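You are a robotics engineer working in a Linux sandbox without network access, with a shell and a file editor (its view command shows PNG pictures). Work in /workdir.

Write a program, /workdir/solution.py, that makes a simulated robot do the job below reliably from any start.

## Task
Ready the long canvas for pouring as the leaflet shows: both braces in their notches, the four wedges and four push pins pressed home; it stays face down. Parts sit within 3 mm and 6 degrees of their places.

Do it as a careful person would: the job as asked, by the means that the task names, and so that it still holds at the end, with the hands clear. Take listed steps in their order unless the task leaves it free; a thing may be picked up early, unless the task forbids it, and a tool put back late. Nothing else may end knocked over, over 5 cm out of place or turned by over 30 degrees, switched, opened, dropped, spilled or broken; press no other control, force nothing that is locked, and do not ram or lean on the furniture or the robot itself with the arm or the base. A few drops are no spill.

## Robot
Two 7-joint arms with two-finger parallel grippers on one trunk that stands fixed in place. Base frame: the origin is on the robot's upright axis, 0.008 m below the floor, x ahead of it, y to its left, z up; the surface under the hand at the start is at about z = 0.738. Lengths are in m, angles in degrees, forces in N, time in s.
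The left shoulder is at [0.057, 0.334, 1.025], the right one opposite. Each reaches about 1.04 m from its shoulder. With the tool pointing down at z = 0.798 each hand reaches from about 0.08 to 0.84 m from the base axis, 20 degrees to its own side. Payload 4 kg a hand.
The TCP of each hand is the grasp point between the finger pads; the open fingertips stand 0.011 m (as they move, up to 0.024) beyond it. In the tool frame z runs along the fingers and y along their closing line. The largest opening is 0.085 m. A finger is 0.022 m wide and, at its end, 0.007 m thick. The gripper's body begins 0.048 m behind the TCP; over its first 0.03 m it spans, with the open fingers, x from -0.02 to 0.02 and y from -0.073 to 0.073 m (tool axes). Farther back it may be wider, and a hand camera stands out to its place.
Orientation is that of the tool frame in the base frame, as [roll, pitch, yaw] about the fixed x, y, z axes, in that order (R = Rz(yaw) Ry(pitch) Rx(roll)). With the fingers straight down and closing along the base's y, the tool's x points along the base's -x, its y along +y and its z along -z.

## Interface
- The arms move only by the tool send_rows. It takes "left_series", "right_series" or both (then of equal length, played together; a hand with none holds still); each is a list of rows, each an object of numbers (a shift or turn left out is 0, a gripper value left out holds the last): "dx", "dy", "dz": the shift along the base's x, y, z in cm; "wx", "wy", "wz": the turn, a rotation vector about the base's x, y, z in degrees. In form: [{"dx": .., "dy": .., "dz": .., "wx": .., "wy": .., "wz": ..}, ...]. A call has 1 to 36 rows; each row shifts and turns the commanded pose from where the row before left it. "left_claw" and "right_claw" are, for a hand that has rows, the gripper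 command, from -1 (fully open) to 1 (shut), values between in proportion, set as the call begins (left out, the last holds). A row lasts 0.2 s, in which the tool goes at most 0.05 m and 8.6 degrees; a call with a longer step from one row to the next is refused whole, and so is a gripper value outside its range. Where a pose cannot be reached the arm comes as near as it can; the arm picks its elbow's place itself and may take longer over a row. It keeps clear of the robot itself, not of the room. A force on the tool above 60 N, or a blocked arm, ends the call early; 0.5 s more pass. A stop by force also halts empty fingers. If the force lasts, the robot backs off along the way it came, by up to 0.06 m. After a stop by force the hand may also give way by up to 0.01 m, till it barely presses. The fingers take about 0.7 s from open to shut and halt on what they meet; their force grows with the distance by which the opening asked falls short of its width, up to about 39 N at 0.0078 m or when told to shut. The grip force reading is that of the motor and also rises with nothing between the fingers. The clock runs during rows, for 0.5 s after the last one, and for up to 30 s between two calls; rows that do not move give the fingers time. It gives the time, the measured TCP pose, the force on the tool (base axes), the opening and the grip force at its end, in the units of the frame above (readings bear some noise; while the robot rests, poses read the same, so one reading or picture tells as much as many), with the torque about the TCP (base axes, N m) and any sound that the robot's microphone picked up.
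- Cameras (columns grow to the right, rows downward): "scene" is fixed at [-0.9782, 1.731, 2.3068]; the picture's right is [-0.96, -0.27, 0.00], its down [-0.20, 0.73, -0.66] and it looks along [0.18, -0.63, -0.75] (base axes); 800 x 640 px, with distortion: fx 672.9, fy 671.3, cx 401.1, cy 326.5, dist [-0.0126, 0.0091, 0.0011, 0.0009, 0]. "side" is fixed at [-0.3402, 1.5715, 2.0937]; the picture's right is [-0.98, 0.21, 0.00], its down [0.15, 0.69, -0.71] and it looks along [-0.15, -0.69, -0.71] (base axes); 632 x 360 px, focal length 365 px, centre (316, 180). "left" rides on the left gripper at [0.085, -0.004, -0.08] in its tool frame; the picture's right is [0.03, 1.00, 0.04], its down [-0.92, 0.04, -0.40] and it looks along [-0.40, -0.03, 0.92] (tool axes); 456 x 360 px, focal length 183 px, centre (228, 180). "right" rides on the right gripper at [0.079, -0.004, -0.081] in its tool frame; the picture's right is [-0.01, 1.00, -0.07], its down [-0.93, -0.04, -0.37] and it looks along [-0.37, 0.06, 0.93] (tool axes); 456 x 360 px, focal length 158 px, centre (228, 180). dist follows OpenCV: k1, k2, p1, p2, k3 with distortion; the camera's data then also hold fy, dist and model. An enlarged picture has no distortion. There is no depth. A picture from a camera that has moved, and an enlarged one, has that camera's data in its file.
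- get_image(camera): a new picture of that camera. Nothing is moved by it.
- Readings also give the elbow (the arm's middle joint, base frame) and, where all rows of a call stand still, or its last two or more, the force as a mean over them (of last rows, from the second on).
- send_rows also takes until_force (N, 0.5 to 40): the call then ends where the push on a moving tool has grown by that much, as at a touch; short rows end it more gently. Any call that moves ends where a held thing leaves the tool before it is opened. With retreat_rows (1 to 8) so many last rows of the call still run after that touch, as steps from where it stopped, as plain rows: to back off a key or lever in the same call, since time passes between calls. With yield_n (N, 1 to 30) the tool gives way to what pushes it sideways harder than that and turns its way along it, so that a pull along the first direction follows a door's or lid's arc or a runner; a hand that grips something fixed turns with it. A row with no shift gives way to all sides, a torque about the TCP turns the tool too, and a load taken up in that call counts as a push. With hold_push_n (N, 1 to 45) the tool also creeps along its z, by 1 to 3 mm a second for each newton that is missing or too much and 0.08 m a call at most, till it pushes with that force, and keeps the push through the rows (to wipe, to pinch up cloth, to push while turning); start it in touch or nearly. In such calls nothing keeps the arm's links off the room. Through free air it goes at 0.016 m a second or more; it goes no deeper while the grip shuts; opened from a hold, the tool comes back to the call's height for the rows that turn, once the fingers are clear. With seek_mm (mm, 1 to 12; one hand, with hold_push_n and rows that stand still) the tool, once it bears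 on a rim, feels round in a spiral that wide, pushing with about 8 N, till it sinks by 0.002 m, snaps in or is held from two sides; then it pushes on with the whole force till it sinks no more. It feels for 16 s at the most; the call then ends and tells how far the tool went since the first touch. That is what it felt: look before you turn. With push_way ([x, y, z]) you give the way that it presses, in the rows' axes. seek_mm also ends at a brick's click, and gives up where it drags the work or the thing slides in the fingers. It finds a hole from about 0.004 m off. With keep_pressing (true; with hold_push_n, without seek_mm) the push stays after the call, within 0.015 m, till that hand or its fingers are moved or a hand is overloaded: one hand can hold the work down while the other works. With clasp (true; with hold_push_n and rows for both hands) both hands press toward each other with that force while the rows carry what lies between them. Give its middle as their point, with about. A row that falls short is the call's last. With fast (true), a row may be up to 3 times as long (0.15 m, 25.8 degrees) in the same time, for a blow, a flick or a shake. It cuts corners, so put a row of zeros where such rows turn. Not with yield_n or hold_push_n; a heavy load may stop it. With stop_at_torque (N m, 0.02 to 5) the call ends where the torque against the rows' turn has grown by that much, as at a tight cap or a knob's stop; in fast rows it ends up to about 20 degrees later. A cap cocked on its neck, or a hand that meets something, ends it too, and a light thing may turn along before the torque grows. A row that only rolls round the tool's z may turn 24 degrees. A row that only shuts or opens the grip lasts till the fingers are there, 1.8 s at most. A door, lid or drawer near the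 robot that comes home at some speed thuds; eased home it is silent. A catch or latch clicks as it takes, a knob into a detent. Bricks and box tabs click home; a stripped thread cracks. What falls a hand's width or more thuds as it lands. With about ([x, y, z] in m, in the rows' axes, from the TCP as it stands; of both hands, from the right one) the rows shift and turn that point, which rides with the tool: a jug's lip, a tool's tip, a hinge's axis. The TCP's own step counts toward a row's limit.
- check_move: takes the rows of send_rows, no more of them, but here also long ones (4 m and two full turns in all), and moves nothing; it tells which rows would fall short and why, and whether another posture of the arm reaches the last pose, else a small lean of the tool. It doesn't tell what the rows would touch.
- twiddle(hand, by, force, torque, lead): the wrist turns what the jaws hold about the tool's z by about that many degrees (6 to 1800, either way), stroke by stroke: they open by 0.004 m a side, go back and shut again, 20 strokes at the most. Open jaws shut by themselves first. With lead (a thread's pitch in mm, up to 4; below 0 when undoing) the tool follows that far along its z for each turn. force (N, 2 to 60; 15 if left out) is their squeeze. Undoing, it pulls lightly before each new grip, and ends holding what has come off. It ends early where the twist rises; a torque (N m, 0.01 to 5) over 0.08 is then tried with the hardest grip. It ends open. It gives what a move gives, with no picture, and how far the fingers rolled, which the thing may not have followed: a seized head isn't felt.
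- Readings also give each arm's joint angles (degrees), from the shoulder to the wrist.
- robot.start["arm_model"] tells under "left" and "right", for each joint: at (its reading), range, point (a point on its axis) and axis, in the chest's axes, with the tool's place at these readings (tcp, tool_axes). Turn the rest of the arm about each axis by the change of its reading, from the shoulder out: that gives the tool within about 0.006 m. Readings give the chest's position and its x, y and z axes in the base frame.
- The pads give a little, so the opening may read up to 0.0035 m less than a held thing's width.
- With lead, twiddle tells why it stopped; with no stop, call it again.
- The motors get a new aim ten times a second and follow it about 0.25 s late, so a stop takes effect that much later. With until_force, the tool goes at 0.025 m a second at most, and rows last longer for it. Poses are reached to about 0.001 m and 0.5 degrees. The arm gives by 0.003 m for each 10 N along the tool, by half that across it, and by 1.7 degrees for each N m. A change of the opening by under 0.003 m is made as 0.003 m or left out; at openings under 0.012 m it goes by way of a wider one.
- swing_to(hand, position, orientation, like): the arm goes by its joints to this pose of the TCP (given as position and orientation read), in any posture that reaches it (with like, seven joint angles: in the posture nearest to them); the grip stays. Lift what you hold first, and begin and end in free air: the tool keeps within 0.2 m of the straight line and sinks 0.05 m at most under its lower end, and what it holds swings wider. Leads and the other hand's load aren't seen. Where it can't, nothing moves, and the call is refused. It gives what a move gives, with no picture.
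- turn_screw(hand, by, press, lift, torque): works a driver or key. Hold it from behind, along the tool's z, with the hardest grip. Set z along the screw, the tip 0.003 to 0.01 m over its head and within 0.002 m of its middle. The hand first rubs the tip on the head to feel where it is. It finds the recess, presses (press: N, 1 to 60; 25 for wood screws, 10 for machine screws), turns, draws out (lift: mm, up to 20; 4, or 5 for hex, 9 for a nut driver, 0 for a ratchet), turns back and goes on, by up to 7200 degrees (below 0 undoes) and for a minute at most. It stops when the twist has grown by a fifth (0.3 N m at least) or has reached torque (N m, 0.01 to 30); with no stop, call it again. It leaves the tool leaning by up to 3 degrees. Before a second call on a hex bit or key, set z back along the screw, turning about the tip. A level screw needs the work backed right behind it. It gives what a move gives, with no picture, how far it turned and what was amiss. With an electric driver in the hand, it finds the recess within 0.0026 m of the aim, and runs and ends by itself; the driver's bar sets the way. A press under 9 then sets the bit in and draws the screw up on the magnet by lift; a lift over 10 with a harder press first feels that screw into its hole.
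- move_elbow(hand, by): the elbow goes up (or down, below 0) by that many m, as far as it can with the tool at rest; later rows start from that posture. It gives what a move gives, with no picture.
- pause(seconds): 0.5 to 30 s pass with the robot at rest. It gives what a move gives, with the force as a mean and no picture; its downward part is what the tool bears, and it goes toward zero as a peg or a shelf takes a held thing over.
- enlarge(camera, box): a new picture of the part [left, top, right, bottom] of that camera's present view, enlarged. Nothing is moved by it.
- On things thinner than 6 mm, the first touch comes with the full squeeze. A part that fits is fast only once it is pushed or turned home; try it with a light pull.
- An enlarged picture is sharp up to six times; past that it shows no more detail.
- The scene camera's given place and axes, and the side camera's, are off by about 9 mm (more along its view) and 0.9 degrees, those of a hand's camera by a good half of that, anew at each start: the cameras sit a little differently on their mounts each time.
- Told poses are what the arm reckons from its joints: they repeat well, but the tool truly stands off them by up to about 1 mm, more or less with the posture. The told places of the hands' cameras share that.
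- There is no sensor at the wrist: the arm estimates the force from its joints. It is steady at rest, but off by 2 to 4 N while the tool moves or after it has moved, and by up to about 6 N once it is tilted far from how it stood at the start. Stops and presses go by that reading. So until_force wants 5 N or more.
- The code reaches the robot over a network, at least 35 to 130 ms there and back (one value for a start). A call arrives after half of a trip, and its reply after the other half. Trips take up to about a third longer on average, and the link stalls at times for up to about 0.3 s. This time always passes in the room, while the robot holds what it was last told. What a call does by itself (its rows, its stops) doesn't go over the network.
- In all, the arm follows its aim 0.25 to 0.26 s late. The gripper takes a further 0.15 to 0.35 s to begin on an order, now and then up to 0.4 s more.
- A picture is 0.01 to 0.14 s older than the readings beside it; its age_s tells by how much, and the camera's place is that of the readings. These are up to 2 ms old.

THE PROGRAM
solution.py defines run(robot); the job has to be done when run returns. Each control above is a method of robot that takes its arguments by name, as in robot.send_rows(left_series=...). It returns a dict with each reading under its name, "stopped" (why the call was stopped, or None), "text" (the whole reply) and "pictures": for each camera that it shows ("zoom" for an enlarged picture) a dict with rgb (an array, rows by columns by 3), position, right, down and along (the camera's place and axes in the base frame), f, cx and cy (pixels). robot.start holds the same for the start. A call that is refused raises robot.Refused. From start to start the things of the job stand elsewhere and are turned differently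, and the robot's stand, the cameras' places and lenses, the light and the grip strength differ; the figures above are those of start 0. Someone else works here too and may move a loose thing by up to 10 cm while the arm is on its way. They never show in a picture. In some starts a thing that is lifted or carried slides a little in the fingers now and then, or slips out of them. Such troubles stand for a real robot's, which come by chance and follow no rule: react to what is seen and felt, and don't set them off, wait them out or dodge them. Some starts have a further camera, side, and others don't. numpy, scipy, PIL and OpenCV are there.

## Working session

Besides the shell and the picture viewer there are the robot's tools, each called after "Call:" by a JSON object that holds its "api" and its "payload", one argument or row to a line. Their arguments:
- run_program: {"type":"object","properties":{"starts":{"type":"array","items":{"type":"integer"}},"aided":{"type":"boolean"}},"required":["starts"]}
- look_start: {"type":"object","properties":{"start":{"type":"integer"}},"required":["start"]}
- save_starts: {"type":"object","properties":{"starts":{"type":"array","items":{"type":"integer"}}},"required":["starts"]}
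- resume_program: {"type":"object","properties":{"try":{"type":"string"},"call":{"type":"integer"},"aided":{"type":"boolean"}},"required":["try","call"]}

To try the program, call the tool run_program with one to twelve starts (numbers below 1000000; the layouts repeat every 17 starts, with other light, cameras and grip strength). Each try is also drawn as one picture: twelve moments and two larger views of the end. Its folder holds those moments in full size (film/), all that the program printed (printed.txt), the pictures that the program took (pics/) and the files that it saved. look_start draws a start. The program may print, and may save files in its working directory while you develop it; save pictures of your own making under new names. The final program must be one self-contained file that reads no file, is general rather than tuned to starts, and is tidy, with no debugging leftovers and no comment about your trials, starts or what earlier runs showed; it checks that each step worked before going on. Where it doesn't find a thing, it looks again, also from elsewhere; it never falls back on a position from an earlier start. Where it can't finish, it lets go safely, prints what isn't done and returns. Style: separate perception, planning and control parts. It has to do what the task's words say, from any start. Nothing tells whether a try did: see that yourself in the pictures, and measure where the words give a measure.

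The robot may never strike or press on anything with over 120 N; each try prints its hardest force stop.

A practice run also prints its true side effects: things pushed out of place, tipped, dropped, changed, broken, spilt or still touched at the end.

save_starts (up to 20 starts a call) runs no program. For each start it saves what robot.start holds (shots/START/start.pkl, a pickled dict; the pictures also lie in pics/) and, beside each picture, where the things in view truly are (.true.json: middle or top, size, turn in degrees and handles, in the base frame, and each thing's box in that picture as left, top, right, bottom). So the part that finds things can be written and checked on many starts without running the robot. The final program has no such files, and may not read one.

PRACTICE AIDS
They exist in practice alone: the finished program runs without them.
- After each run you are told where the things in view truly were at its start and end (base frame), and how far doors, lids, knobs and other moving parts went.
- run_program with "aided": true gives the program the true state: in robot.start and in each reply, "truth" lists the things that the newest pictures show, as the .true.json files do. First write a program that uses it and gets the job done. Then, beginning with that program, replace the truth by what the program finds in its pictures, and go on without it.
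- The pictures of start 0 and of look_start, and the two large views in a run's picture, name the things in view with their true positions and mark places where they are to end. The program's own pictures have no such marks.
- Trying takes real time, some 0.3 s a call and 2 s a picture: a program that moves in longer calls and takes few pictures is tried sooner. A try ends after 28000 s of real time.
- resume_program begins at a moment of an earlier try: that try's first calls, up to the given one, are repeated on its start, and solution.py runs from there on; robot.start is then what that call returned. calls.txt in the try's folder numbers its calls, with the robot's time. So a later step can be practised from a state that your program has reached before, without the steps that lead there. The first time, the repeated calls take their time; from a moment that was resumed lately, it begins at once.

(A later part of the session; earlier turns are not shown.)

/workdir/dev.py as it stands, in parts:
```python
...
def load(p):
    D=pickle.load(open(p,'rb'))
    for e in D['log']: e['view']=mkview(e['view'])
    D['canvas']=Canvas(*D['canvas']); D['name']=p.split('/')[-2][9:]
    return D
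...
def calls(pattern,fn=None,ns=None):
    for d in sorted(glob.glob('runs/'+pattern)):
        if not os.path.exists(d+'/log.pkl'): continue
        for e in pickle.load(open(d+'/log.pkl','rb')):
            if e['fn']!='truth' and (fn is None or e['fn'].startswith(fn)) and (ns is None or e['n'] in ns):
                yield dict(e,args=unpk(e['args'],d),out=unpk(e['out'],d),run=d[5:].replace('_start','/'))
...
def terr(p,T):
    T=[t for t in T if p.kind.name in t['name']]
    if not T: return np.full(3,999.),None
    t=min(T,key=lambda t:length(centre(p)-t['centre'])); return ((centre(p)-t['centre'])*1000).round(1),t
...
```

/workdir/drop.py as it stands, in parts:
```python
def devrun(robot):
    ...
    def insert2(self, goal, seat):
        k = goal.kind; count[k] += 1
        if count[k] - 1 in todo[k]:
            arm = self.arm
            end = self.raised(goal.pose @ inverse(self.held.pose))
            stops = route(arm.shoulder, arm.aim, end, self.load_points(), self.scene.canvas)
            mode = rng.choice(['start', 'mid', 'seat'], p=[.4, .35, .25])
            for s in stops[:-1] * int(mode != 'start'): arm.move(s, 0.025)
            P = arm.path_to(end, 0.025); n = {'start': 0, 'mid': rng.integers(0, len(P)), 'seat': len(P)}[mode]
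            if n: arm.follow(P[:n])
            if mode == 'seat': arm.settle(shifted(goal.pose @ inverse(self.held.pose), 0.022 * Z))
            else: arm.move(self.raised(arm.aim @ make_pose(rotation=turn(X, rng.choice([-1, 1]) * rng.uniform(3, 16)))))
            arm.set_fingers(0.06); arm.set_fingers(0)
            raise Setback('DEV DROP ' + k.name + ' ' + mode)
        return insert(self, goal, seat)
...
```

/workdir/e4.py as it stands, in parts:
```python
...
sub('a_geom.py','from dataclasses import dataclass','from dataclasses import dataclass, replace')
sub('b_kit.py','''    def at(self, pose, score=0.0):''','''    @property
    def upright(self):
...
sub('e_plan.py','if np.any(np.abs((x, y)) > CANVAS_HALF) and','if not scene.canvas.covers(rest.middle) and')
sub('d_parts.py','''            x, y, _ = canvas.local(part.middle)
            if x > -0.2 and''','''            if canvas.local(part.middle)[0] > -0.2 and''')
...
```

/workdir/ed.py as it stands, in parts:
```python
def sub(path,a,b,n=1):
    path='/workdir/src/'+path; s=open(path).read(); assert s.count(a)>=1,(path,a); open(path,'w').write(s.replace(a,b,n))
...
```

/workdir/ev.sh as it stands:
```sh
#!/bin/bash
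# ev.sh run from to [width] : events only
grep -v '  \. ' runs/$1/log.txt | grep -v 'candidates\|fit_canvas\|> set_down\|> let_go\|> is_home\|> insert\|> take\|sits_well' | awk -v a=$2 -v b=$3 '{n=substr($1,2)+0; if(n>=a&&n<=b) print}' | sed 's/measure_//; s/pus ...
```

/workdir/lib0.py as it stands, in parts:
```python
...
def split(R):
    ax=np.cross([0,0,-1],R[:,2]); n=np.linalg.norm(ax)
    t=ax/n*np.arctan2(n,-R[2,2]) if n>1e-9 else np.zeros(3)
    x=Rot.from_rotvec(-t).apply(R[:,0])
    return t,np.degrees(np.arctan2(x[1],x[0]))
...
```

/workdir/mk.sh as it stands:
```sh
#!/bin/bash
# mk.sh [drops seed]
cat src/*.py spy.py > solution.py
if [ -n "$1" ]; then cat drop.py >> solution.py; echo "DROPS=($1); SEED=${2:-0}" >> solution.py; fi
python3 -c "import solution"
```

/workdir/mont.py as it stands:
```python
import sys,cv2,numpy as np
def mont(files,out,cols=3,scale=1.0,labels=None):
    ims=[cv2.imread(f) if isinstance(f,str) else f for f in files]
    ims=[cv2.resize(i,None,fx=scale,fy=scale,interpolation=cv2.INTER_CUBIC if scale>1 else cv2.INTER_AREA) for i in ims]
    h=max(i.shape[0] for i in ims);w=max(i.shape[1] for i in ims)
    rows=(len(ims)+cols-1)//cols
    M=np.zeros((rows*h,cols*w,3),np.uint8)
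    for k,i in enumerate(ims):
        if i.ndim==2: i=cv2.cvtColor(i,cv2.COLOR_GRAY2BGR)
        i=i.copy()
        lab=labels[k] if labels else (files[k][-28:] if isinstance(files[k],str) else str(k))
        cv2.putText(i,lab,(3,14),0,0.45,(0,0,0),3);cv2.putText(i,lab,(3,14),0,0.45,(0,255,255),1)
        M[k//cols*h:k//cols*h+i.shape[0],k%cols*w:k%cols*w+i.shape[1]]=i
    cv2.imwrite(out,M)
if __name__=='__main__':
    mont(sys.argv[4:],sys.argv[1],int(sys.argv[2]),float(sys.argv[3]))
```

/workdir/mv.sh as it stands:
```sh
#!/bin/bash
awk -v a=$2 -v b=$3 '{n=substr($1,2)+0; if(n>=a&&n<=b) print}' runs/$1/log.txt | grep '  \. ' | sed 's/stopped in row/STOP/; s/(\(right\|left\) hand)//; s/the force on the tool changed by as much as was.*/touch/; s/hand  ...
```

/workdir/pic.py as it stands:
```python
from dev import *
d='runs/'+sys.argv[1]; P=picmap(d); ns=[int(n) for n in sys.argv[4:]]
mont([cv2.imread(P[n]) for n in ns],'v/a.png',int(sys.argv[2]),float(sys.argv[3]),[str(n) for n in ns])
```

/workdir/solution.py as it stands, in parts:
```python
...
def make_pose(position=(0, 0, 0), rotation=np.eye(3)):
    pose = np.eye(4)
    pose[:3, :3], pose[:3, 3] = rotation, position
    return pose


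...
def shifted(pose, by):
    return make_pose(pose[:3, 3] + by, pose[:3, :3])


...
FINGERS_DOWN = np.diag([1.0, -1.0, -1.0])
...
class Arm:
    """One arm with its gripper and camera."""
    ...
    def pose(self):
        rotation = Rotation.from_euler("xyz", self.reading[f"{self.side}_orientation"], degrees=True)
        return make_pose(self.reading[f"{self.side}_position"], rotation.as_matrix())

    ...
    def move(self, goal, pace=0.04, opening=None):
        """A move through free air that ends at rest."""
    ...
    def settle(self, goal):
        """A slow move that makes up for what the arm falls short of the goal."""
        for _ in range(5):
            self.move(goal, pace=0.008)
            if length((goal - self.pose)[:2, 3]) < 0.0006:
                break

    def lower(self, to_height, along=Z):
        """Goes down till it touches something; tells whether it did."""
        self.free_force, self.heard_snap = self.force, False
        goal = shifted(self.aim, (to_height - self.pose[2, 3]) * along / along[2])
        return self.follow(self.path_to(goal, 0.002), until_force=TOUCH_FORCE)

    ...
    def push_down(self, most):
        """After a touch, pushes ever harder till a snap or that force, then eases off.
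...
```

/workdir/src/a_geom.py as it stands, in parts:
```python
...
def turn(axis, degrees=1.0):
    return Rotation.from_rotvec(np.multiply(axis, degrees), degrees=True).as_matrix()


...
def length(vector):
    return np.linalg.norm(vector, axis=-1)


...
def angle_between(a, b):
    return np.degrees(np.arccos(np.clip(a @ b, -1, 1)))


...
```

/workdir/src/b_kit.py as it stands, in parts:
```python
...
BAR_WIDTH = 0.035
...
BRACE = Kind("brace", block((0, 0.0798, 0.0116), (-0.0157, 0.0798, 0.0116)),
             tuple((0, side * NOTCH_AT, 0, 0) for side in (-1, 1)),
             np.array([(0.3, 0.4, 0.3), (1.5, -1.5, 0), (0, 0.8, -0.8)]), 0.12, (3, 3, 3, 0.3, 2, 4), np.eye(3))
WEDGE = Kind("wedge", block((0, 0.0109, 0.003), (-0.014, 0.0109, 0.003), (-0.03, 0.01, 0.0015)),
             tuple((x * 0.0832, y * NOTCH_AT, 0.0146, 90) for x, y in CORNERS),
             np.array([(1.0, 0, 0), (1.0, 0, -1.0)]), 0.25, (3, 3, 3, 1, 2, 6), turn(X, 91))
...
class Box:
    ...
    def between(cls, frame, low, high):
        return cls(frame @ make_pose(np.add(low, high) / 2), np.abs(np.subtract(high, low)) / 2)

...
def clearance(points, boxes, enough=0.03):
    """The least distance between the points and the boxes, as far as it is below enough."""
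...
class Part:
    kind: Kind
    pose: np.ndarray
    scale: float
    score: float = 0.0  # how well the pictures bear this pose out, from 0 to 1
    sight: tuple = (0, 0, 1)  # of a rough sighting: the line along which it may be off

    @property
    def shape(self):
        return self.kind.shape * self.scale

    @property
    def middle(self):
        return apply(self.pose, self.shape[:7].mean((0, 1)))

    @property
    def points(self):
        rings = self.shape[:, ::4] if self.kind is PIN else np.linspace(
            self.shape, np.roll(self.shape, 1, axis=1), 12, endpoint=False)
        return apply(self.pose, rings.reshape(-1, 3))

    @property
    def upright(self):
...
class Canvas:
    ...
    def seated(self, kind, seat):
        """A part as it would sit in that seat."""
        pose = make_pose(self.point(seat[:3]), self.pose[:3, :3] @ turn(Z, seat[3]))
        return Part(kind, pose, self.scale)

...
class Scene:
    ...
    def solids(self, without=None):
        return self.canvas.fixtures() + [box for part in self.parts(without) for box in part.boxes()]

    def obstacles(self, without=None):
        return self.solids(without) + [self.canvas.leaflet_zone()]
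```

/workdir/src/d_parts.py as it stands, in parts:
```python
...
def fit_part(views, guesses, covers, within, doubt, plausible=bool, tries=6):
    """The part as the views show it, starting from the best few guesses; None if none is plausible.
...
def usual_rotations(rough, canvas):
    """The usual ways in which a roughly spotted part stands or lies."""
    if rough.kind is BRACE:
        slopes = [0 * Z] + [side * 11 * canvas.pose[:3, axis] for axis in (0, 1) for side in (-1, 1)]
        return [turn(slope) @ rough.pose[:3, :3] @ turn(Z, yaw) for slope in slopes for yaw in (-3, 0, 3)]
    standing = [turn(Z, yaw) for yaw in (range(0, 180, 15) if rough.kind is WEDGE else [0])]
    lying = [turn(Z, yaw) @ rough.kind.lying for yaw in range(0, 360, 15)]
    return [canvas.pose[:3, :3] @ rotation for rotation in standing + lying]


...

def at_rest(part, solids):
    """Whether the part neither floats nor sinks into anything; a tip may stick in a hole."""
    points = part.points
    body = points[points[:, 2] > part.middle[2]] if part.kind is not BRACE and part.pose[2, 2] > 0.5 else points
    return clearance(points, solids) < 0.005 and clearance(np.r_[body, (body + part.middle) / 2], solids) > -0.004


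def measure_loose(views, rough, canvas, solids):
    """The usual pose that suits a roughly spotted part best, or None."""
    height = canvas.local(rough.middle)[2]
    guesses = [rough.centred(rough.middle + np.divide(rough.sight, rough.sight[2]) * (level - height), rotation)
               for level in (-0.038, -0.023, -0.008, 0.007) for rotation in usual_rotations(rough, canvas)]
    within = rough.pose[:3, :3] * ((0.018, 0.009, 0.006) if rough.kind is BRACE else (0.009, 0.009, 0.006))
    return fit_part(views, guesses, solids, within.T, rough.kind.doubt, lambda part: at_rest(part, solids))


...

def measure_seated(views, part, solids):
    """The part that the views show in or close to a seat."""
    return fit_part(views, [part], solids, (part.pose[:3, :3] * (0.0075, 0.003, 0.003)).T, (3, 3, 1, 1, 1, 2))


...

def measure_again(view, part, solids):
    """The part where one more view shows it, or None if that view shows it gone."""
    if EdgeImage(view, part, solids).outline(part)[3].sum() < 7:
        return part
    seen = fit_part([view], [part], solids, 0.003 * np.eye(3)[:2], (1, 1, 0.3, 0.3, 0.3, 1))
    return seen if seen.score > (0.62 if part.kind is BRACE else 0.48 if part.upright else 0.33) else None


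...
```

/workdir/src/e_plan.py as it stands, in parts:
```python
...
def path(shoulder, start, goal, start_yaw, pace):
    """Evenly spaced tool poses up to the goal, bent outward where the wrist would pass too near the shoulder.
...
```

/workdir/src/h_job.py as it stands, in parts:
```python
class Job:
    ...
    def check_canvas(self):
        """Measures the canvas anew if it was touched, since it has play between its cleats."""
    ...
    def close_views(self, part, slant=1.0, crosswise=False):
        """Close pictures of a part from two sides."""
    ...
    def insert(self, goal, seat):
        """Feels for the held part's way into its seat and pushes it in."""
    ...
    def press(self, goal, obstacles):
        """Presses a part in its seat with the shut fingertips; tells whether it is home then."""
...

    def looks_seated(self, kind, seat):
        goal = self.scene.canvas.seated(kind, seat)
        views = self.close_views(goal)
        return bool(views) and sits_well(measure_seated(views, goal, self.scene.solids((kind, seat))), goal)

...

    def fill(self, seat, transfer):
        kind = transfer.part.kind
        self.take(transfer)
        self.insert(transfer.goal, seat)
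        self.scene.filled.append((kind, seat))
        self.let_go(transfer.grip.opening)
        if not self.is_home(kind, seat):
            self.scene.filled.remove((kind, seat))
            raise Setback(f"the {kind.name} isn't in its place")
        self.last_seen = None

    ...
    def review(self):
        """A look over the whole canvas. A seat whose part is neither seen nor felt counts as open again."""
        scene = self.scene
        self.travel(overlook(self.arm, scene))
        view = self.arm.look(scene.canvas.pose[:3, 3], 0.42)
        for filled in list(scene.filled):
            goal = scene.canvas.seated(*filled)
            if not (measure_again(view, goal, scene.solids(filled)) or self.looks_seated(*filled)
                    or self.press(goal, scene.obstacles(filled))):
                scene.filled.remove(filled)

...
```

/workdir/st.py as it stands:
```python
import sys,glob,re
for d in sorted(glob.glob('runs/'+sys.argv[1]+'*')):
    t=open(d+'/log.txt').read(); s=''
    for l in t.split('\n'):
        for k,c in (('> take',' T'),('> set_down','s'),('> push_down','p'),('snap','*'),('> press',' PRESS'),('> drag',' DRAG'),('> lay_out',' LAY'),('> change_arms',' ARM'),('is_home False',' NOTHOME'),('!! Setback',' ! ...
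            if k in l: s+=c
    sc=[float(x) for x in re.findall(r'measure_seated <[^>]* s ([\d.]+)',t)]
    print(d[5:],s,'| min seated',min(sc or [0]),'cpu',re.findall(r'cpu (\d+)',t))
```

Call:
{"api": "run_program", "payload": {
  "starts": [14,2,3,9,5,8],
  "aided": true
}}

```text
start 14: the program ran to its end; ended at 954 s after 583 calls; force stops 0; side effects: none; picture: runs/016_start14/film.png
truly, at the start (base frame, m): canvas brace middle [0.341, -0.154, 0.754], turned -170.0 degrees; canvas brace middle [0.438, -0.602, 0.754], turned -101.0 degrees; canvas wedge middle [0.456, 0.057, 0.766], turned 82.0 degrees; giant push pin middle [0.35, -0.629, 0.768], turned -99.0 degrees; canvas wedge middle [0.509, 0.049, 0.766], turned 81.0 degrees; giant push pin middle [0.403, -0.637, 0.768], turned -40.0 degrees; canvas wedge middle [0.562, 0.041, 0.766], turned 81.0 degrees; giant push pin middle [0.456, -0.645, 0.768], turned 95.0 degrees; canvas wedge middle [0.615, 0.033, 0.766], turned 81.0 degrees; giant push pin middle [0.51, -0.653, 0.768], turned -33.0 degrees; long blank canvas middle [0.49, -0.299, 0.761], turned -99.0 degrees; canvas work board middle [0.471, -0.296, 0.747], turned -99.0 degrees; canvas leaflet middle [0.775, -0.322, 0.858], turned -105.0 degrees
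truly, at the end (base frame, m): canvas brace middle [0.479, -0.364, 0.768], turned 81.0 degrees; canvas brace middle [0.499, -0.233, 0.768], turned -99.0 degrees; canvas wedge middle [0.581, -0.245, 0.776], turned -99.0 degrees; giant push pin middle [0.386, -0.46, 0.783], turned -66.0 degrees; canvas wedge middle [0.397, -0.351, 0.776], turned 81.0 degrees; giant push pin middle [0.44, -0.112, 0.782], turned -2.0 degrees; canvas wedge middle [0.56, -0.376, 0.776], turned 81.0 degrees; giant push pin middle [0.592, -0.136, 0.782], turned 143.0 degrees; canvas wedge middle [0.418, -0.22, 0.776], turned 81.0 degrees; giant push pin middle [0.539, -0.484, 0.783], turned -2.0 degrees; long blank canvas middle [0.489, -0.298, 0.761], turned -99.0 degrees; canvas work board middle [0.471, -0.296, 0.747], turned -99.0 degrees; canvas leaflet middle [0.775, -0.322, 0.858], turned -105.0 degrees
164 Setback: DEV DROP brace start
209 Setback: DEV DROP wedge start
354 Setback: DEV DROP wedge start
500 Setback: DEV DROP push pin start
547 Setback: DEV DROP push pin seat
583 The canvas is ready for pouring.

start 2: the program ran to its end; ended at 1325 s after 725 calls; force stops 0; side effects: none; picture: runs/016_start2/film.png
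truly, at the start (base frame, m): canvas brace middle [0.494, 0.227, 0.762], turned -94.0 degrees; canvas brace middle [0.371, -0.438, 0.762], turned 7.0 degrees; canvas wedge middle [0.393, 0.151, 0.774], turned 92.0 degrees; giant push pin middle [0.428, -0.545, 0.775], turned -87.0 degrees; canvas wedge middle [0.447, 0.153, 0.774], turned 93.0 degrees; giant push pin middle [0.482, -0.543, 0.775], turned -87.0 degrees; canvas wedge middle [0.501, 0.156, 0.774], turned 93.0 degrees; giant push pin middle [0.536, -0.54, 0.775], turned -87.0 degrees; canvas wedge middle [0.555, 0.159, 0.774], turned 94.0 degrees; giant push pin middle [0.59, -0.537, 0.775], turned 179.0 degrees; long blank canvas middle [0.499, -0.193, 0.768], turned -87.0 degrees; canvas work board middle [0.479, -0.194, 0.754], turned -87.0 degrees; canvas leaflet middle [0.782, -0.167, 0.861], turned -90.0 degrees; parcel work board middle [0.559, -0.19, 0.626], turned -87.0 degrees
truly, at the end (base frame, m): canvas brace middle [0.502, -0.259, 0.775], turned -87.0 degrees; canvas brace middle [0.495, -0.126, 0.775], turned -87.0 degrees; canvas wedge middle [0.578, -0.122, 0.783], turned 93.0 degrees; giant push pin middle [0.413, -0.019, 0.79], turned -27.0 degrees; canvas wedge middle [0.412, -0.129, 0.783], turned 93.0 degrees; giant push pin middle [0.584, -0.365, 0.789], turned -88.0 degrees; canvas wedge middle [0.584, -0.255, 0.783], turned 92.0 degrees; giant push pin middle [0.567, -0.012, 0.789], turned -27.0 degrees; canvas wedge middle [0.419, -0.263, 0.783], turned 92.0 degrees; giant push pin middle [0.43, -0.373, 0.79], turned 141.0 degrees; long blank canvas middle [0.498, -0.192, 0.768], turned -87.0 degrees; canvas work board middle [0.479, -0.194, 0.754], turned -87.0 degrees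; canvas leaflet middle [0.782, -0.167, 0.861], turned -90.0 degrees
109 Setback: DEV DROP brace start
216 Setback: DEV DROP wedge mid
334 Setback: DEV DROP wedge start
559 Setback: DEV DROP push pin start
662 Setback: DEV DROP push pin start
725 The canvas is ready for pouring.

start 3: the program ran to its end; ended at 1188 s after 689 calls; force stops 0; side effects: none; picture: runs/016_start3/film.png
truly, at the start (base frame, m): canvas brace middle [0.449, 0.15, 0.752], turned 124.0 degrees; canvas brace middle [0.396, -0.463, 0.752], turned 62.0 degrees; canvas wedge middle [0.45, 0.248, 0.764], turned 91.0 degrees; giant push pin middle [0.466, -0.438, 0.765], turned -89.0 degrees; canvas wedge middle [0.503, 0.25, 0.764], turned 91.0 degrees; giant push pin middle [0.519, -0.437, 0.765], turned -89.0 degrees; canvas wedge middle [0.556, 0.251, 0.764], turned 91.0 degrees; giant push pin middle [0.572, -0.436, 0.765], turned -89.0 degrees; canvas wedge middle [0.61, 0.252, 0.764], turned 91.0 degrees; giant push pin middle [0.626, -0.434, 0.765], turned -89.0 degrees; long blank canvas middle [0.545, -0.093, 0.758], turned -89.0 degrees; canvas work board middle [0.526, -0.093, 0.744], turned -89.0 degrees
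truly, at the end (base frame, m): canvas brace middle [0.542, -0.028, 0.765], turned 92.0 degrees; canvas brace middle [0.546, -0.16, 0.765], turned 91.0 degrees; canvas wedge middle [0.627, -0.157, 0.773], turned -88.0 degrees; giant push pin middle [0.472, -0.27, 0.779], turned 109.0 degrees; canvas wedge middle [0.464, -0.161, 0.773], turned -88.0 degrees; giant push pin middle [0.625, -0.266, 0.779], turned -58.0 degrees; canvas wedge middle [0.624, -0.026, 0.773], turned 91.0 degrees; giant push pin middle [0.463, 0.079, 0.779], turned -42.0 degrees; canvas wedge middle [0.461, -0.03, 0.773], turned 91.0 degrees; giant push pin middle [0.616, 0.082, 0.779], turned -58.0 degrees; long blank canvas middle [0.544, -0.094, 0.758], turned -89.0 degrees; canvas work board middle [0.526, -0.093, 0.744], turned -89.0 degrees; canvas leaflet middle [0.828, -0.077, 0.865], turned -88.0 degrees
110 Setback: DEV DROP brace mid
185 Setback: DEV DROP wedge start
362 Setback: DEV DROP wedge start
471 Setback: DEV DROP push pin start
622 Setback: DEV DROP push pin seat
623 Setback: the right arm stopped in row 3 (right hand): the held thing left the tool; the co
689 The canvas is ready for pouring.

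start 9: the program ran to its end; ended at 881 s after 547 calls; force stops 0; side effects: none; picture: runs/016_start9/film.png
truly, at the start (base frame, m): canvas brace middle [0.672, 0.103, 0.757], turned -97.0 degrees; canvas brace middle [0.508, -0.416, 0.757], turned 56.0 degrees; canvas wedge middle [0.478, 0.179, 0.768], turned 86.0 degrees; giant push pin middle [0.435, -0.489, 0.77], turned -94.0 degrees; canvas wedge middle [0.53, 0.176, 0.768], turned 86.0 degrees; giant push pin middle [0.486, -0.492, 0.77], turned -94.0 degrees; canvas wedge middle [0.581, 0.173, 0.768], turned 84.0 degrees; giant push pin middle [0.538, -0.495, 0.77], turned -13.0 degrees; canvas wedge middle [0.633, 0.169, 0.768], turned 86.0 degrees; giant push pin middle [0.59, -0.499, 0.77], turned -94.0 degrees; long blank canvas middle [0.541, -0.16, 0.763], turned -94.0 degrees; canvas work board middle [0.522, -0.159, 0.749], turned -94.0 degrees; canvas leaflet middle [0.825, -0.161, 0.864], turned -88.0 degrees
truly, at the end (base frame, m): canvas brace middle [0.537, -0.223, 0.77], turned 86.0 degrees; canvas brace middle [0.545, -0.095, 0.77], turned 86.0 degrees; canvas wedge middle [0.625, -0.1, 0.777], turned -93.0 degrees; giant push pin middle [0.478, 0.015, 0.784], turned -3.0 degrees; canvas wedge middle [0.466, -0.09, 0.777], turned 86.0 degrees; giant push pin middle [0.627, 0.005, 0.783], turned -33.0 degrees; canvas wedge middle [0.616, -0.228, 0.777], turned 86.0 degrees; giant push pin middle [0.604, -0.333, 0.783], turned 17.0 degrees; canvas wedge middle [0.458, -0.218, 0.777], turned 87.0 degrees; giant push pin middle [0.455, -0.323, 0.784], turned -149.0 degrees; long blank canvas middle [0.541, -0.159, 0.763], turned -94.0 degrees; canvas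 work board middle [0.522, -0.159, 0.749], turned -94.0 degrees; canvas leaflet middle [0.825, -0.161, 0.864], turned -88.0 degrees; parcel work board middle [0.602, -0.164, 0.622], turned -94.0 degrees
105 Setback: the fingers met something on their way to the brace
157 Setback: DEV DROP brace mid
234 Setback: DEV DROP wedge mid
279 Setback: the right arm stopped in row 5 (right hand): the held thing left the tool; the co
359 Setback: DEV DROP push pin start
445 Setback: DEV DROP push pin mid
547 The canvas is ready for pouring.

start 5: the program ran to its end; ended at 1325 s after 739 calls; force stops 0; side effects: none; picture: runs/016_start5/film.png
truly, at the start (base frame, m): canvas brace middle [0.712, 0.072, 0.751], turned 83.0 degrees; canvas brace middle [0.31, -0.529, 0.752], turned -96.0 degrees; canvas wedge middle [0.501, 0.186, 0.763], turned 77.0 degrees; giant push pin middle [0.354, -0.472, 0.765], turned 140.0 degrees; canvas wedge middle [0.552, 0.174, 0.763], turned 77.0 degrees; giant push pin middle [0.405, -0.484, 0.765], turned -175.0 degrees; canvas wedge middle [0.603, 0.163, 0.763], turned 77.0 degrees; giant push pin middle [0.456, -0.495, 0.765], turned -103.0 degrees; canvas wedge middle [0.654, 0.151, 0.763], turned 77.0 degrees; giant push pin middle [0.507, -0.507, 0.765], turned 83.0 degrees; long blank canvas middle [0.511, -0.162, 0.758], turned -103.0 degrees; canvas work board middle [0.492, -0.158, 0.744], turned -103.0 degrees; canvas leaflet middle [0.793, -0.221, 0.866], turned -101.0 degrees
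truly, at the end (base frame, m): canvas brace middle [0.525, -0.1, 0.765], turned 77.0 degrees; canvas brace middle [0.496, -0.225, 0.765], turned -103.0 degrees; canvas wedge middle [0.418, -0.208, 0.772], turned 77.0 degrees; giant push pin middle [0.546, -0.346, 0.779], turned 170.0 degrees; canvas wedge middle [0.574, -0.243, 0.772], turned -103.0 degrees; giant push pin middle [0.399, -0.313, 0.779], turned -42.0 degrees; canvas wedge middle [0.446, -0.082, 0.772], turned -104.0 degrees; giant push pin middle [0.475, 0.021, 0.778], turned -43.0 degrees; canvas wedge middle [0.603, -0.117, 0.772], turned 78.0 degrees; giant push pin middle [0.621, -0.012, 0.778], turned 114.0 degrees; long blank canvas middle [0.51, -0.162, 0.758], turned -103.0 degrees; canvas work board middle [0.492, -0.158, 0.744], turned -103.0 degrees; canvas leaflet middle [0.793, -0.221, 0.866], turned -101.0 degrees
183 Setback: DEV DROP brace mid
270 Setback: DEV DROP wedge mid
317 Setback: DEV DROP wedge start
329 Setback: the wedge is no longer where it was
576 Setback: DEV DROP push pin mid
739 The canvas is ready for pouring.

start 8: the program ran to its end; ended at 1008 s after 609 calls; force stops 0; side effects: none; picture: runs/016_start8/film.png
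truly, at the start (base frame, m): canvas brace middle [0.344, 0.098, 0.751], turned 8.0 degrees; canvas brace middle [0.597, -0.59, 0.751], turned 13.0 degrees; canvas wedge middle [0.43, 0.052, 0.763], turned 87.0 degrees; giant push pin middle [0.393, -0.617, 0.765], turned -93.0 degrees; canvas wedge middle [0.482, 0.05, 0.763], turned 87.0 degrees; giant push pin middle [0.444, -0.619, 0.765], turned -93.0 degrees; canvas wedge middle [0.533, 0.047, 0.763], turned 87.0 degrees; giant push pin middle [0.496, -0.622, 0.765], turned -93.0 degrees; canvas wedge middle [0.585, 0.044, 0.763], turned 87.0 degrees; giant push pin middle [0.548, -0.625, 0.765], turned -93.0 degrees; long blank canvas middle [0.496, -0.287, 0.758], turned -93.0 degrees; canvas work board middle [0.477, -0.286, 0.744], turned -93.0 degrees
truly, at the end (base frame, m): canvas brace middle [0.499, -0.222, 0.765], turned -93.0 degrees; canvas brace middle [0.493, -0.35, 0.765], turned 87.0 degrees; canvas wedge middle [0.572, -0.354, 0.772], turned 87.0 degrees; giant push pin middle [0.562, -0.459, 0.778], turned -63.0 degrees; canvas wedge middle [0.579, -0.226, 0.772], turned 88.0 degrees; giant push pin middle [0.413, -0.452, 0.778], turned -93.0 degrees; canvas wedge middle [0.414, -0.346, 0.772], turned 88.0 degrees; giant push pin middle [0.579, -0.12, 0.778], turned -32.0 degrees; canvas wedge middle [0.42, -0.218, 0.772], turned 87.0 degrees; giant push pin middle [0.431, -0.112, 0.778], turned -112.0 degrees; long blank canvas middle [0.496, -0.286, 0.758], turned -93.0 degrees; canvas work board middle [0.477, -0.286, 0.744], turned -93.0 degrees; canvas leaflet middle [0.787, -0.276, 0.866], turned -90.0 degrees
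145 Setback: DEV DROP brace seat
228 Setback: DEV DROP wedge start
248 Setback: DEV DROP wedge mid
537 Setback: DEV DROP push pin start
609 The canvas is ready for pouring.
```

```bash
cd /workdir && cat >> st.py <<'E'
    import pickle
    T=[e for e in pickle.load(open(d+'/log.pkl','rb')) if e['fn']=='truth'][-1]['truth']
    if T: print('    tilts',[t['tilt'] for t in T if 'blank' not in t['name']], end='')
    r=t.split('is_home')[-1]; print('    review',re.findall(r'measure_again (?:<[^>]* s )?([\d.]+|None)',r))
E
python3 st.py 016 | sed "s/'//g; s/, / /g; s/ 0\./ ./g"; ./ev.sh 016_start9 96 116 | cut -c1-170; ./mv.sh 016_start9 100 105 | cut -d' ' -f1,5-;  ./ev.sh 016_start5 320 335 | cut -c1-170; grep -h 'swing\|Refus' runs/016*/log.txt | head -3
```

```text
016_start14  Tsp DRAG T ! Tsp T ! Tsp* Ts*p Ts*p LAY Ts T ! Tsssp PRESS*p Tsp* Tsp* T ! Tsp* T ! Tsp* | min seated .67 cpu [84]
    tilts [0 0 0 0 0 2 0 0 0 0]    review [0.89 .89 .82 .85 .85 .83 .87 .87 .88 .87]
016_start2  T ! Tsp Tsp Tsp* T ! LAY Ts Tsp* Tsp* T ! LAY Ts ARM Tsp PRESS*p ARM Tsp* T ! Tsp* Tsp* LAY Ts T ! LAY Ts Tsp* | min seated .7 cpu [153]
    tilts [0 0 0 1 0 0 0 0 0 4]    review [0.90 .90 .81 .86 .86 .86 .81 .82 .82 .82]
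016_start3  T ! Tsp Tsp T ! Ts*p Tsp* ARM Ts*p LAY Ts T ! LAY Ts ARM Tsp PRESSp* T ! Tsp* Tsp* Tsp* LAY Ts T ! ! Tsp* | min seated .74 cpu [154]
    tilts [0 0 0 1 0 0 0 0 0 0]    review [0.90 .90 .87 .87 .86 .87 .87 .88 .88 .87]
016_start5  Tsp ARM T ! Tsp Tsp* ARM T ! LAY Ts T ! T ! Tsp* ARM ARM Tsp* ARM LAY Ts Tsp PRESSp* ARM Tsp* T ! Tsp* Tsp* LAY Ts LAY Ts Tsp* | min seated .75 cpu [159]
    tilts [0 0 0 0 0 2 0 0 0 0]    review [0.90 .90 .83 .82 .86 .85 .00 .88 .84 .83]
016_start8  Tsp T ! Tsp Tsp* T ! T ! Tsp* Tsp* LAY Ts Tsssp PRESSp* Tsp* Tsp* T ! Tsp* Tsp* | min seated .64 cpu [125]
    tilts [0 0 0 0 0 0 0 0 0 1]    review [0.90 .89 .86 .86 .86 .86 .88 .83 .83 .83]
016_start9  T ! Tsp T ! Tsp Tsp* T ! Ts*p T ! Tsp* Tsp* T ! Tsp* Tsp* T ! Tsp* LAY Ts Tsp* | min seated .72 cpu [77]
    tilts [0 0 0 0 0 0 0 0 0 2]    review [0.90 .90 .86 .84 .86 .85 .88 .87 .84 .87]
[97] loose <pin [ 0.5381 -0.495 0.7706] yaw -3.7 tilt 0.1 s 0.89 err [0.1 0. 0.6] tyaw -13.0 ttilt 0>
[101] loose <pin [ 0.5899 -0.4982 0.7708] yaw -3.7 tilt 0.2 s 0.88 err [-0.1 0.8 0.8] tyaw -94.0 ttilt 0>
[101] plan (0 -0.0667 0 0) <right cost 0.2 grip [0. 0. 0.0118] lean 0 w 0.0225/0.0405>)
[103] again <brace [ 0.5079 -0.4155 0.7584] yaw 145.6 tilt 0.9 s 0.88 err [-0.1 0.5 1.4] tyaw 56.0 ttilt 0>
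[105] !! Setback: the fingers met something on their way to the brace
[112] loose <brace [ 0.4656 -0.4245 0.7581] yaw 145.3 tilt 0.3 s 0.90 err [-0.4 0.5 1.1] tyaw 55.0 ttilt 0>
[112] plan (0 0.0667 0 0) <right cost 0.2 grip [0. 0. 0.0118] lean 0 w 0.0225/0.0405>)
[114] again <brace [ 0.4659 -0.4243 0.7585] yaw 145.4 tilt 0.8 s 0.88 err [-0.1 0.7 1.5] tyaw 55.0 ttilt 0>
[100] [0.5262 -0.4504 0.8716] [162.9 -5.7 -15.3] F [-1.0 -2.5 -0.1] w 0.004 q [ 14 35 27 100 4 45 -12] 
[102] [0.5079 -0.4158 0.843] [179.6 0.0 -34.6] F [-0.1 -1.0 -1.2] w 0.04 q [ 2 34 19 102 -14 46 -11] 
[104] [0.5077 -0.4151 0.7989] [179.5 -0.9 -34.6] F [-1.5 -0.6 -1.2] w 0.04 q [ 1 39 17 104 -16 39 -10] 
[105] [0.5075 -0.4147 0.7868] [179.4 -0.9 -34.6] F [-1.3 -0.2 1.3] w 0.04 q [ 1 40 17 105 -16 37 -9] STOP 9 : touch
[323] loose <wedge [0.625 0.0821 0.7467] yaw -118.0 tilt 90.0 s 0.75 err [-0. 0.1 -0.3] tyaw -118.0 ttilt 90>
[323] fallen <wedge [0.6249 0.082 0.7478] yaw -118.2 tilt 89.3 s 0.75 err [-0.1 0. 0.8] tyaw -118.0 ttilt 90>
[327] loose <wedge [0.5188 0.2271 0.7439] yaw 59.6 tilt 0.4 s 0.72 err [ -0.2 0.1 -15.1] tyaw -121.0 ttilt 180>
[327] plan (0.0832 -0.0667 0.0146 90) <right cost 2.1 grip [-0.0041 0. 0.0141] lean 10 w 0.0059/0.0199>)
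[329] again None
[329] !! Setback: the wedge is no longer where it was
[335] loose <wedge [0.5189 0.2269 0.7439] yaw 59.4 tilt 0.5 s 0.71 err [ -0.1 -0.1 -15.1] tyaw -121.0 ttilt 180>
[335] plan (0.0832 -0.0667 0.0146 90) <right cost 1.7 grip [0.0041 0. 0.0141] lean 10 w 0.0059/0.0199>)
```

```bash
cd /workdir && ./ev.sh 016_start5 335 372 | cut -c1-150; ./ev.sh 016_start2 690 725 | grep -v again | cut -c1-150; ./mv.sh 016_start2 700 720 | cut -d' ' -f1,5-16,25- | tail -16; tail -2 runs/016_start2/calls.txt | cut -c1-100
cat src/*.py > solution.py; cat >> solution.py <<'E'

def run(robot):
    def tr():
        t=[t for t in robot.get_image(camera='right')['truth'] if 'pin' in t['name'] and abs(t['centre'][0]-.43)<.01 and abs(t['centre'][1]+.373)<.01]; print([(x['centre'],x['tilt'],x['foot_top_z']) for x in t])
    r=robot.pause(seconds=0.5); robot.start.update({k:v for k,v in r.items() if k not in robot.start})
    robot.start.setdefault('arm_model',{'right':{'point':[0,[.057,-.334,0]]}})
    arm=Arm(robot,'right'); tr()
    tool=make_pose((.43,-.3728,.79+.0168+.0235),FINGERS_DOWN)
    arm.move(shifted(tool,.05*Z),opening=0); arm.settle(shifted(tool,.016*Z)); print(arm.lower(tool[2,3]-.006),arm.pose[2,3]); arm.push_down(50); print(arm.pose[2,3],arm.heard_snap)
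    arm.move(shifted(tool,(-.05,0,.08))); tr()
E
```

```text
[335] loose <wedge [0.5189 0.2269 0.7439] yaw 59.4 tilt 0.5 s 0.71 err [ -0.1 -0.1 -15.1] tyaw -121.0 ttilt 180>
[335] plan (0.0832 -0.0667 0.0146 90) <right cost 1.7 grip [0.0041 0. 0.0141] lean 10 w 0.0059/0.0199>)
[337] again <wedge [0.5517 0.1744 0.7629] yaw 77.7 tilt 0.4 s 0.79 err [-0.3 0.4 -0.1] tyaw 77.0 ttilt 0>
[343] held <wedge [ 0.5748 -0.245 0.8278] yaw 77.1 tilt 0.1 s 0.67 err [-0.2 0. -0.2] tyaw -103.0 ttilt 1>
[345] > push_down
[356] seated <wedge [ 0.5746 -0.2435 0.7722] yaw 77.2 tilt 1.4 s 0.79 err [-0.4 0.5 0.2] tyaw -103.0 ttilt 0>
[356] < is_home True
[364] plan (-0.0832 0.0667 0.0146 90) <left cost 1.9 grip [0. 0. 0.0135] lean 0 w 0.0059/0.0199>)
[364] > change_arms
[695] loose <pin [0.5506 0.0796 0.7663] yaw 137.9 tilt 96.9 s 0.77 err [-0.4 0.6 0.3] tyaw 19.0 ttilt 97>
[695] fallen <pin [0.5506 0.0796 0.7661] yaw 149.3 tilt 96.7 s 0.77 err [-0.4 0.6 0.1] tyaw 19.0 ttilt 97>
[695] plan (-0.0780 -0.1775 0.0230 0) <right cost 4.8 grip [0.0153 0. 0.0078] lean 40 w 0.0220/0.0360>)
[704] held <pin [ 0.4303 -0.3731 0.84 ] yaw -27.5 tilt 0.4 s 0.61 err [-1.7 -0.1 1. ] tyaw 141.0 ttilt 1>
[706] > push_down
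[722] seated <pin [ 0.4298 -0.3728 0.7904] yaw -6.4 tilt 3.6 s 0.85 err [-0.2 0.2 0.4] tyaw 141.0 ttilt 4>
[722] < is_home True
[725] !! The canvas is ready for pouring.
[725] cpu 153.3137495
[703] [0.4424 -0.3794 0.8652] [-179.9 39.6 -27.4] F [0.0 -4.8 -2.3] w 0.0216 
[705] [0.4425 -0.379 0.8356] [-179.8 39.9 -26.9] F [-0.6 -4.7 -1.7] w 0.0216 
[706] [0.4432 -0.3796 0.8224] [-179.8 39.9 -27.0] F [-0.5 -5.5 -3.3] w 0.0216 STOP 10 : touch
[707] [0.443 -0.3795 0.8224] [-179.8 39.8 -27.0] F [0.6 -6.8 -0.3] w 0.0216 
[708] [0.443 -0.3796 0.8224] [-179.7 39.8 -26.9] F [1.3 -6.3 4.0] w 0.0216 
[709] [0.4427 -0.3794 0.8213] [-179.7 39.9 -26.9] F [0.8 -6.7 6.3] w 0.0216 
[710] [0.4428 -0.3795 0.8208] [-179.6 40.1 -26.8] F [-0.6 -6.0 8.1] w 0.0216 
[711] [0.4429 -0.3795 0.8202] [-179.6 40.2 -26.8] F [-0.7 -6.2 10.6] w 0.0216 
[712] [0.443 -0.3793 0.8196] [179.9 40.0 -27.1] F [0.7 -5.3 13.4] w 0.0216 
[713] [0.4431 -0.3792 0.8191] [179.9 40.2 -27.0] F [-0.5 -4.6 15.8] w 0.0216 
[714] [0.4424 -0.3794 0.8163] [-179.5 39.8 -27.1] F [0.0 -4.3 12.8] w 0.0216 heard: snap
[715] [0.4415 -0.3789 0.8162] [-179.6 39.9 -27.2] F [-0.4 -4.8 -6.5] w 0.0216 
[716] [0.4411 -0.3788 0.817] [-179.6 39.9 -27.2] F [-0.3 -3.4 -3.7] w 0.036 
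[717] [0.4416 -0.3795 0.837] [-179.6 39.8 -27.2] F [-0.9 -4.3 -2.8] w 0.036 
[718] [0.442 -0.3794 0.8487] [-179.6 39.8 -27.2] F [-0.3 -4.7 -1.7] w 0.036 
[719] [0.3534 -0.4021 0.8967] [-163.2 -5.8 -7.4] F [3.9 -1.7 -1.0] w 0.0044 
724 1323.6 s enlarge
725 1325.2 s send_rows
```

Call:
{"api": "resume_program", "payload": {
  "try": "016_start2",
  "call": 724,
  "aided": true
}}

```text
start 2: the program ran to its end; ended at 1349 s after 25 calls; force stops 0; side effects: none; picture: runs/017_start2/film.png
truly, at the start (base frame, m): canvas brace middle [0.494, 0.227, 0.762], turned -94.0 degrees; canvas brace middle [0.371, -0.438, 0.762], turned 7.0 degrees; canvas wedge middle [0.393, 0.151, 0.774], turned 92.0 degrees; giant push pin middle [0.428, -0.545, 0.775], turned -87.0 degrees; canvas wedge middle [0.447, 0.153, 0.774], turned 93.0 degrees; giant push pin middle [0.482, -0.543, 0.775], turned -87.0 degrees; canvas wedge middle [0.501, 0.156, 0.774], turned 93.0 degrees; giant push pin middle [0.536, -0.54, 0.775], turned -87.0 degrees; canvas wedge middle [0.555, 0.159, 0.774], turned 94.0 degrees; giant push pin middle [0.59, -0.537, 0.775], turned 179.0 degrees; long blank canvas middle [0.499, -0.193, 0.768], turned -87.0 degrees; canvas work board middle [0.479, -0.194, 0.754], turned -87.0 degrees; canvas leaflet middle [0.782, -0.167, 0.861], turned -90.0 degrees; parcel work board middle [0.559, -0.19, 0.626], turned -87.0 degrees
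truly, at the end (base frame, m): canvas brace middle [0.502, -0.259, 0.775], turned -87.0 degrees; canvas brace middle [0.495, -0.126, 0.775], turned -87.0 degrees; canvas wedge middle [0.578, -0.122, 0.783], turned 93.0 degrees; giant push pin middle [0.413, -0.019, 0.79], turned -27.0 degrees; canvas wedge middle [0.413, -0.129, 0.783], turned 93.0 degrees; giant push pin middle [0.585, -0.365, 0.789], turned -88.0 degrees; canvas wedge middle [0.584, -0.255, 0.783], turned 93.0 degrees; giant push pin middle [0.568, -0.012, 0.789], turned -27.0 degrees; canvas wedge middle [0.419, -0.263, 0.783], turned 92.0 degrees; giant push pin middle [0.43, -0.372, 0.789], turned 141.0 degrees; long blank canvas middle [0.499, -0.192, 0.768], turned -87.0 degrees; canvas work board middle [0.479, -0.194, 0.754], turned -87.0 degrees; parcel work board middle [0.559, -0.19, 0.626], turned -87.0 degrees
[([0.43, -0.373, 0.79], 4, [0.772, 0.807])]
True 0.8308
0.8295 False
[([0.43, -0.372, 0.789], 0, [0.772, 0.806])]
```

```bash
cd /workdir && cat > /tmp/e.py <<'E'
import sys; sys.path.insert(0,'/workdir')
from ed import *
between('d_parts.py','def at_rest(','def measure_loose','''def at_rest(part, solids):
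    """Whether the part neither floats nor sinks into anything; a tip may stick in a rack or a bar."""
    points, grounds = part.points, [box for box in solids if box.half[:2].min() > BAR_WIDTH]
    body = points[points[:, 2] > part.middle[2]] if part.kind is not BRACE and part.tilt < 60 else points
    depth = -min(clearance(np.r_[body, (body + part.middle) / 2], solids), clearance(points, grounds) + 0.003)
    return clearance(points, solids) < 0.005 and depth < 0.004


''')
sub('b_kit.py','''    @property
    def upright(self):
        return self.pose[2, 2] > 0.9
''','''    @property
    def tilt(self):
        return angle_between(Z, self.pose[:3, 2])

    @property
    def upright(self):
        return self.tilt < 25
''')
sub('d_parts.py','''    standing = [turn(Z, yaw) for yaw in (range(0, 180, 15) if rough.kind is WEDGE else [0])]
''','''    standing = [turn(Z, yaw) @ turn(X, flip)
                for yaw in (range(0, 180, 15) if rough.kind is WEDGE else [0]) for flip in (0, 180)]
''')
between('d_parts.py','def measure_seated(','def measure_again','''def measure_seated(views, goal, solids):
    """The part that the views show in a seat, or in the mouth of it; None if there is none."""
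    part = fit_part(views, [goal], solids, (goal.pose[:3, :3] * (0.0075, 0.003, 0.003)).T, (3, 3, 1, 1, 1, 2))
    off = part.middle - goal.middle
    least, aside, above = (0.78, 0.0026, 0.005) if part.kind is BRACE else (0.55, 0.004, 0.012)
    return part if part.score > least and length(off[:2]) < aside and off[2] < above else None


''')
between('h_job.py','    def looks_seated(self','    def fill(self','''    def seen_in_seat(self, kind, seat):
        goal = self.scene.canvas.seated(kind, seat)
        views = self.close_views(goal)
        return measure_seated(views, goal, self.scene.solids((kind, seat))) if views else None

    def is_home(self, kind, seat):
        """Whether the part just put in is home.

        A wedge or pin has to snap in, and is pressed again unless it was heard to and is seen to stand straight.
        """
        scene, snapped = self.scene, self.arm.heard_snap
        if kind is BRACE:
            self.check_canvas()
            return self.seen_in_seat(kind, seat) is not None
        seen = self.seen_in_seat(kind, seat)
        if (seen or snapped) and not (seen and snapped and seen.tilt < 2.5):
            pressed = self.press(scene.canvas.seated(kind, seat), scene.obstacles((kind, seat)))
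            snapped |= pressed and self.arm.heard_snap
        return snapped

''')
sub('h_job.py','self.looks_seated(*filled)','self.seen_in_seat(*filled)')
E
python3 /tmp/e.py; ./mk.sh; timeout 280 python3 t11.py '016*' measure_loose wedge; timeout 280 python3 t11.py '016*' measure_loose pin
```

```text
loose wedge False False 4 (0.27 016/2 356) (0.42 016/8 266) 1.5s
loose wedge False True 4 (0.43 016/2 360) (0.46 016/2 348) 1.6s
loose wedge True False 27 (0.38 016/2 344) (0.44 016/2 388) xy [0.7 1.9 4.4] z [-2.3 -0.3  5.8] 1.7s
loose wedge True True 29 (0.67 016/8 310) (0.69 016/14 86) xy [0.9 1.3 1.8] z [-2.1 -0.3  1.2] 1.5s
loose h pin False True 1 (0.41 016/3 629) 0.7s
loose h pin True False 13 (0.55 016/8 543) (0.68 016/2 565) xy [0.7 1.3 1.4] z [-0.8  0.3  3.2] 1.0s
loose h pin True True 27 (0.36 016/3 657) (0.82 016/2 100) xy [0.8 1.5 5.7] z [-2.4  0.6  1.6] 0.9s
```

```bash
cd /workdir && ./ev.sh 016_start2 334 400 | grep -v 'again' | cut -c1-140; python3 - <<'E'
from dev import *
for e in calls('016_start5','measure_loose'):
    if e['n'] in (327,335):
        p=measure_loose(*e['args']); print(e['n'],p.tilt,p.score,terr(p,e['truth'])[0])
E
python3 pic.py 016_start2 4 0.55 336 340 344 388
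```

```text
[334] !! Setback: DEV DROP wedge start
[340] loose <wedge [0.5559 0.1576 0.7686] yaw 109.8 tilt 1.1 s 0.20 err [34.9 88.6 4.6] tyaw -169.0 ttilt 90>
[344] loose <wedge [0.5166 0.0679 0.7602] yaw 10.4 tilt 1.4 s 0.49 err [-4.4 -1.1 -3.8] tyaw -169.0 ttilt 90>
[344] fallen <wedge [0.5207 0.0685 0.7643] yaw 148.6 tilt 89.1 s 0.54 err [-0.3 -0.5 0.3] tyaw -169.0 ttilt 90>
[348] loose <wedge [ 0.5409 -0.0382 0.7824] yaw 92.1 tilt 93.2 s 0.46 err [-38.1 84.8 -0.6] tyaw 93.0 ttilt 0>
[352] fallen <wedge [ 0.5455 -0.0423 0.7824] yaw 1.0 tilt 90.4 s 0.43 err [-33.5 80.7 -0.6] tyaw 93.0 ttilt 0>
[356] loose <wedge [0.5086 0.1849 0.769 ] yaw 94.9 tilt 91.1 s 0.27 err [-12.4 115.9 5. ] tyaw -169.0 ttilt 90>
[360] loose <wedge [ 0.4387 -0.0475 0.782 ] yaw 4.1 tilt 91.5 s 0.43 err [25.7 83.5 -1. ] tyaw 93.0 ttilt 0>
[364] fallen <wedge [ 0.4387 -0.0475 0.782 ] yaw 4.0 tilt 93.2 s 0.40 err [25.7 83.5 -1. ] tyaw 93.0 ttilt 0>
[388] loose <wedge [0.5166 0.0679 0.76 ] yaw 10.6 tilt 1.1 s 0.50 err [-4.4 -1.1 -4. ] tyaw -169.0 ttilt 90>
[388] fallen <wedge [0.5208 0.0686 0.7643] yaw -171.2 tilt 89.7 s 0.80 err [-0.2 -0.4 0.3] tyaw -169.0 ttilt 90>
[388] plan (-0.0832 -0.0667 0.0146 90) <right cost 10.6 grip [-0.0172 0.011 -0.0149] lean 90 w 0.0298/0.0438>)
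[388] > lay_out
[396] held <wedge [ 0.3689 -0.5688 0.832 ] yaw -177.2 tilt 90.7 s 0.68 err [-0.1 0.2 -0. ] tyaw -177.0 ttilt 90>
327 179.69024498953007 0.7868766480977034 [-0.3  0.2 -0.9]
335 179.72083662778903 0.7952280585534264 [-0.2  0.  -1. ]
```

View /workdir/v/a.png

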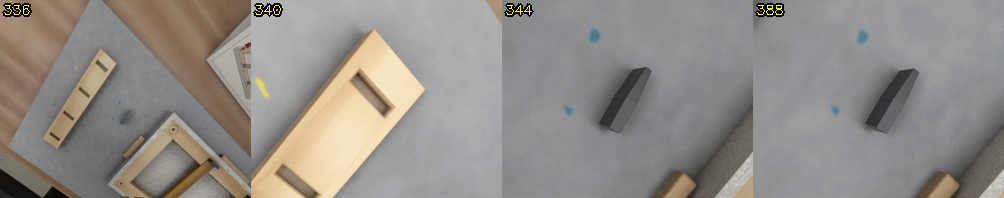

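```bash
cd /workdir && sed -i 's/p=\[.4, .35, .25\]/p=[.3, .5, .2]/; s/rng.uniform(3, 16)/rng.uniform(3, 22)/' drop.py && ./mk.sh 1,2,2 11
```

```text
(no output)
```

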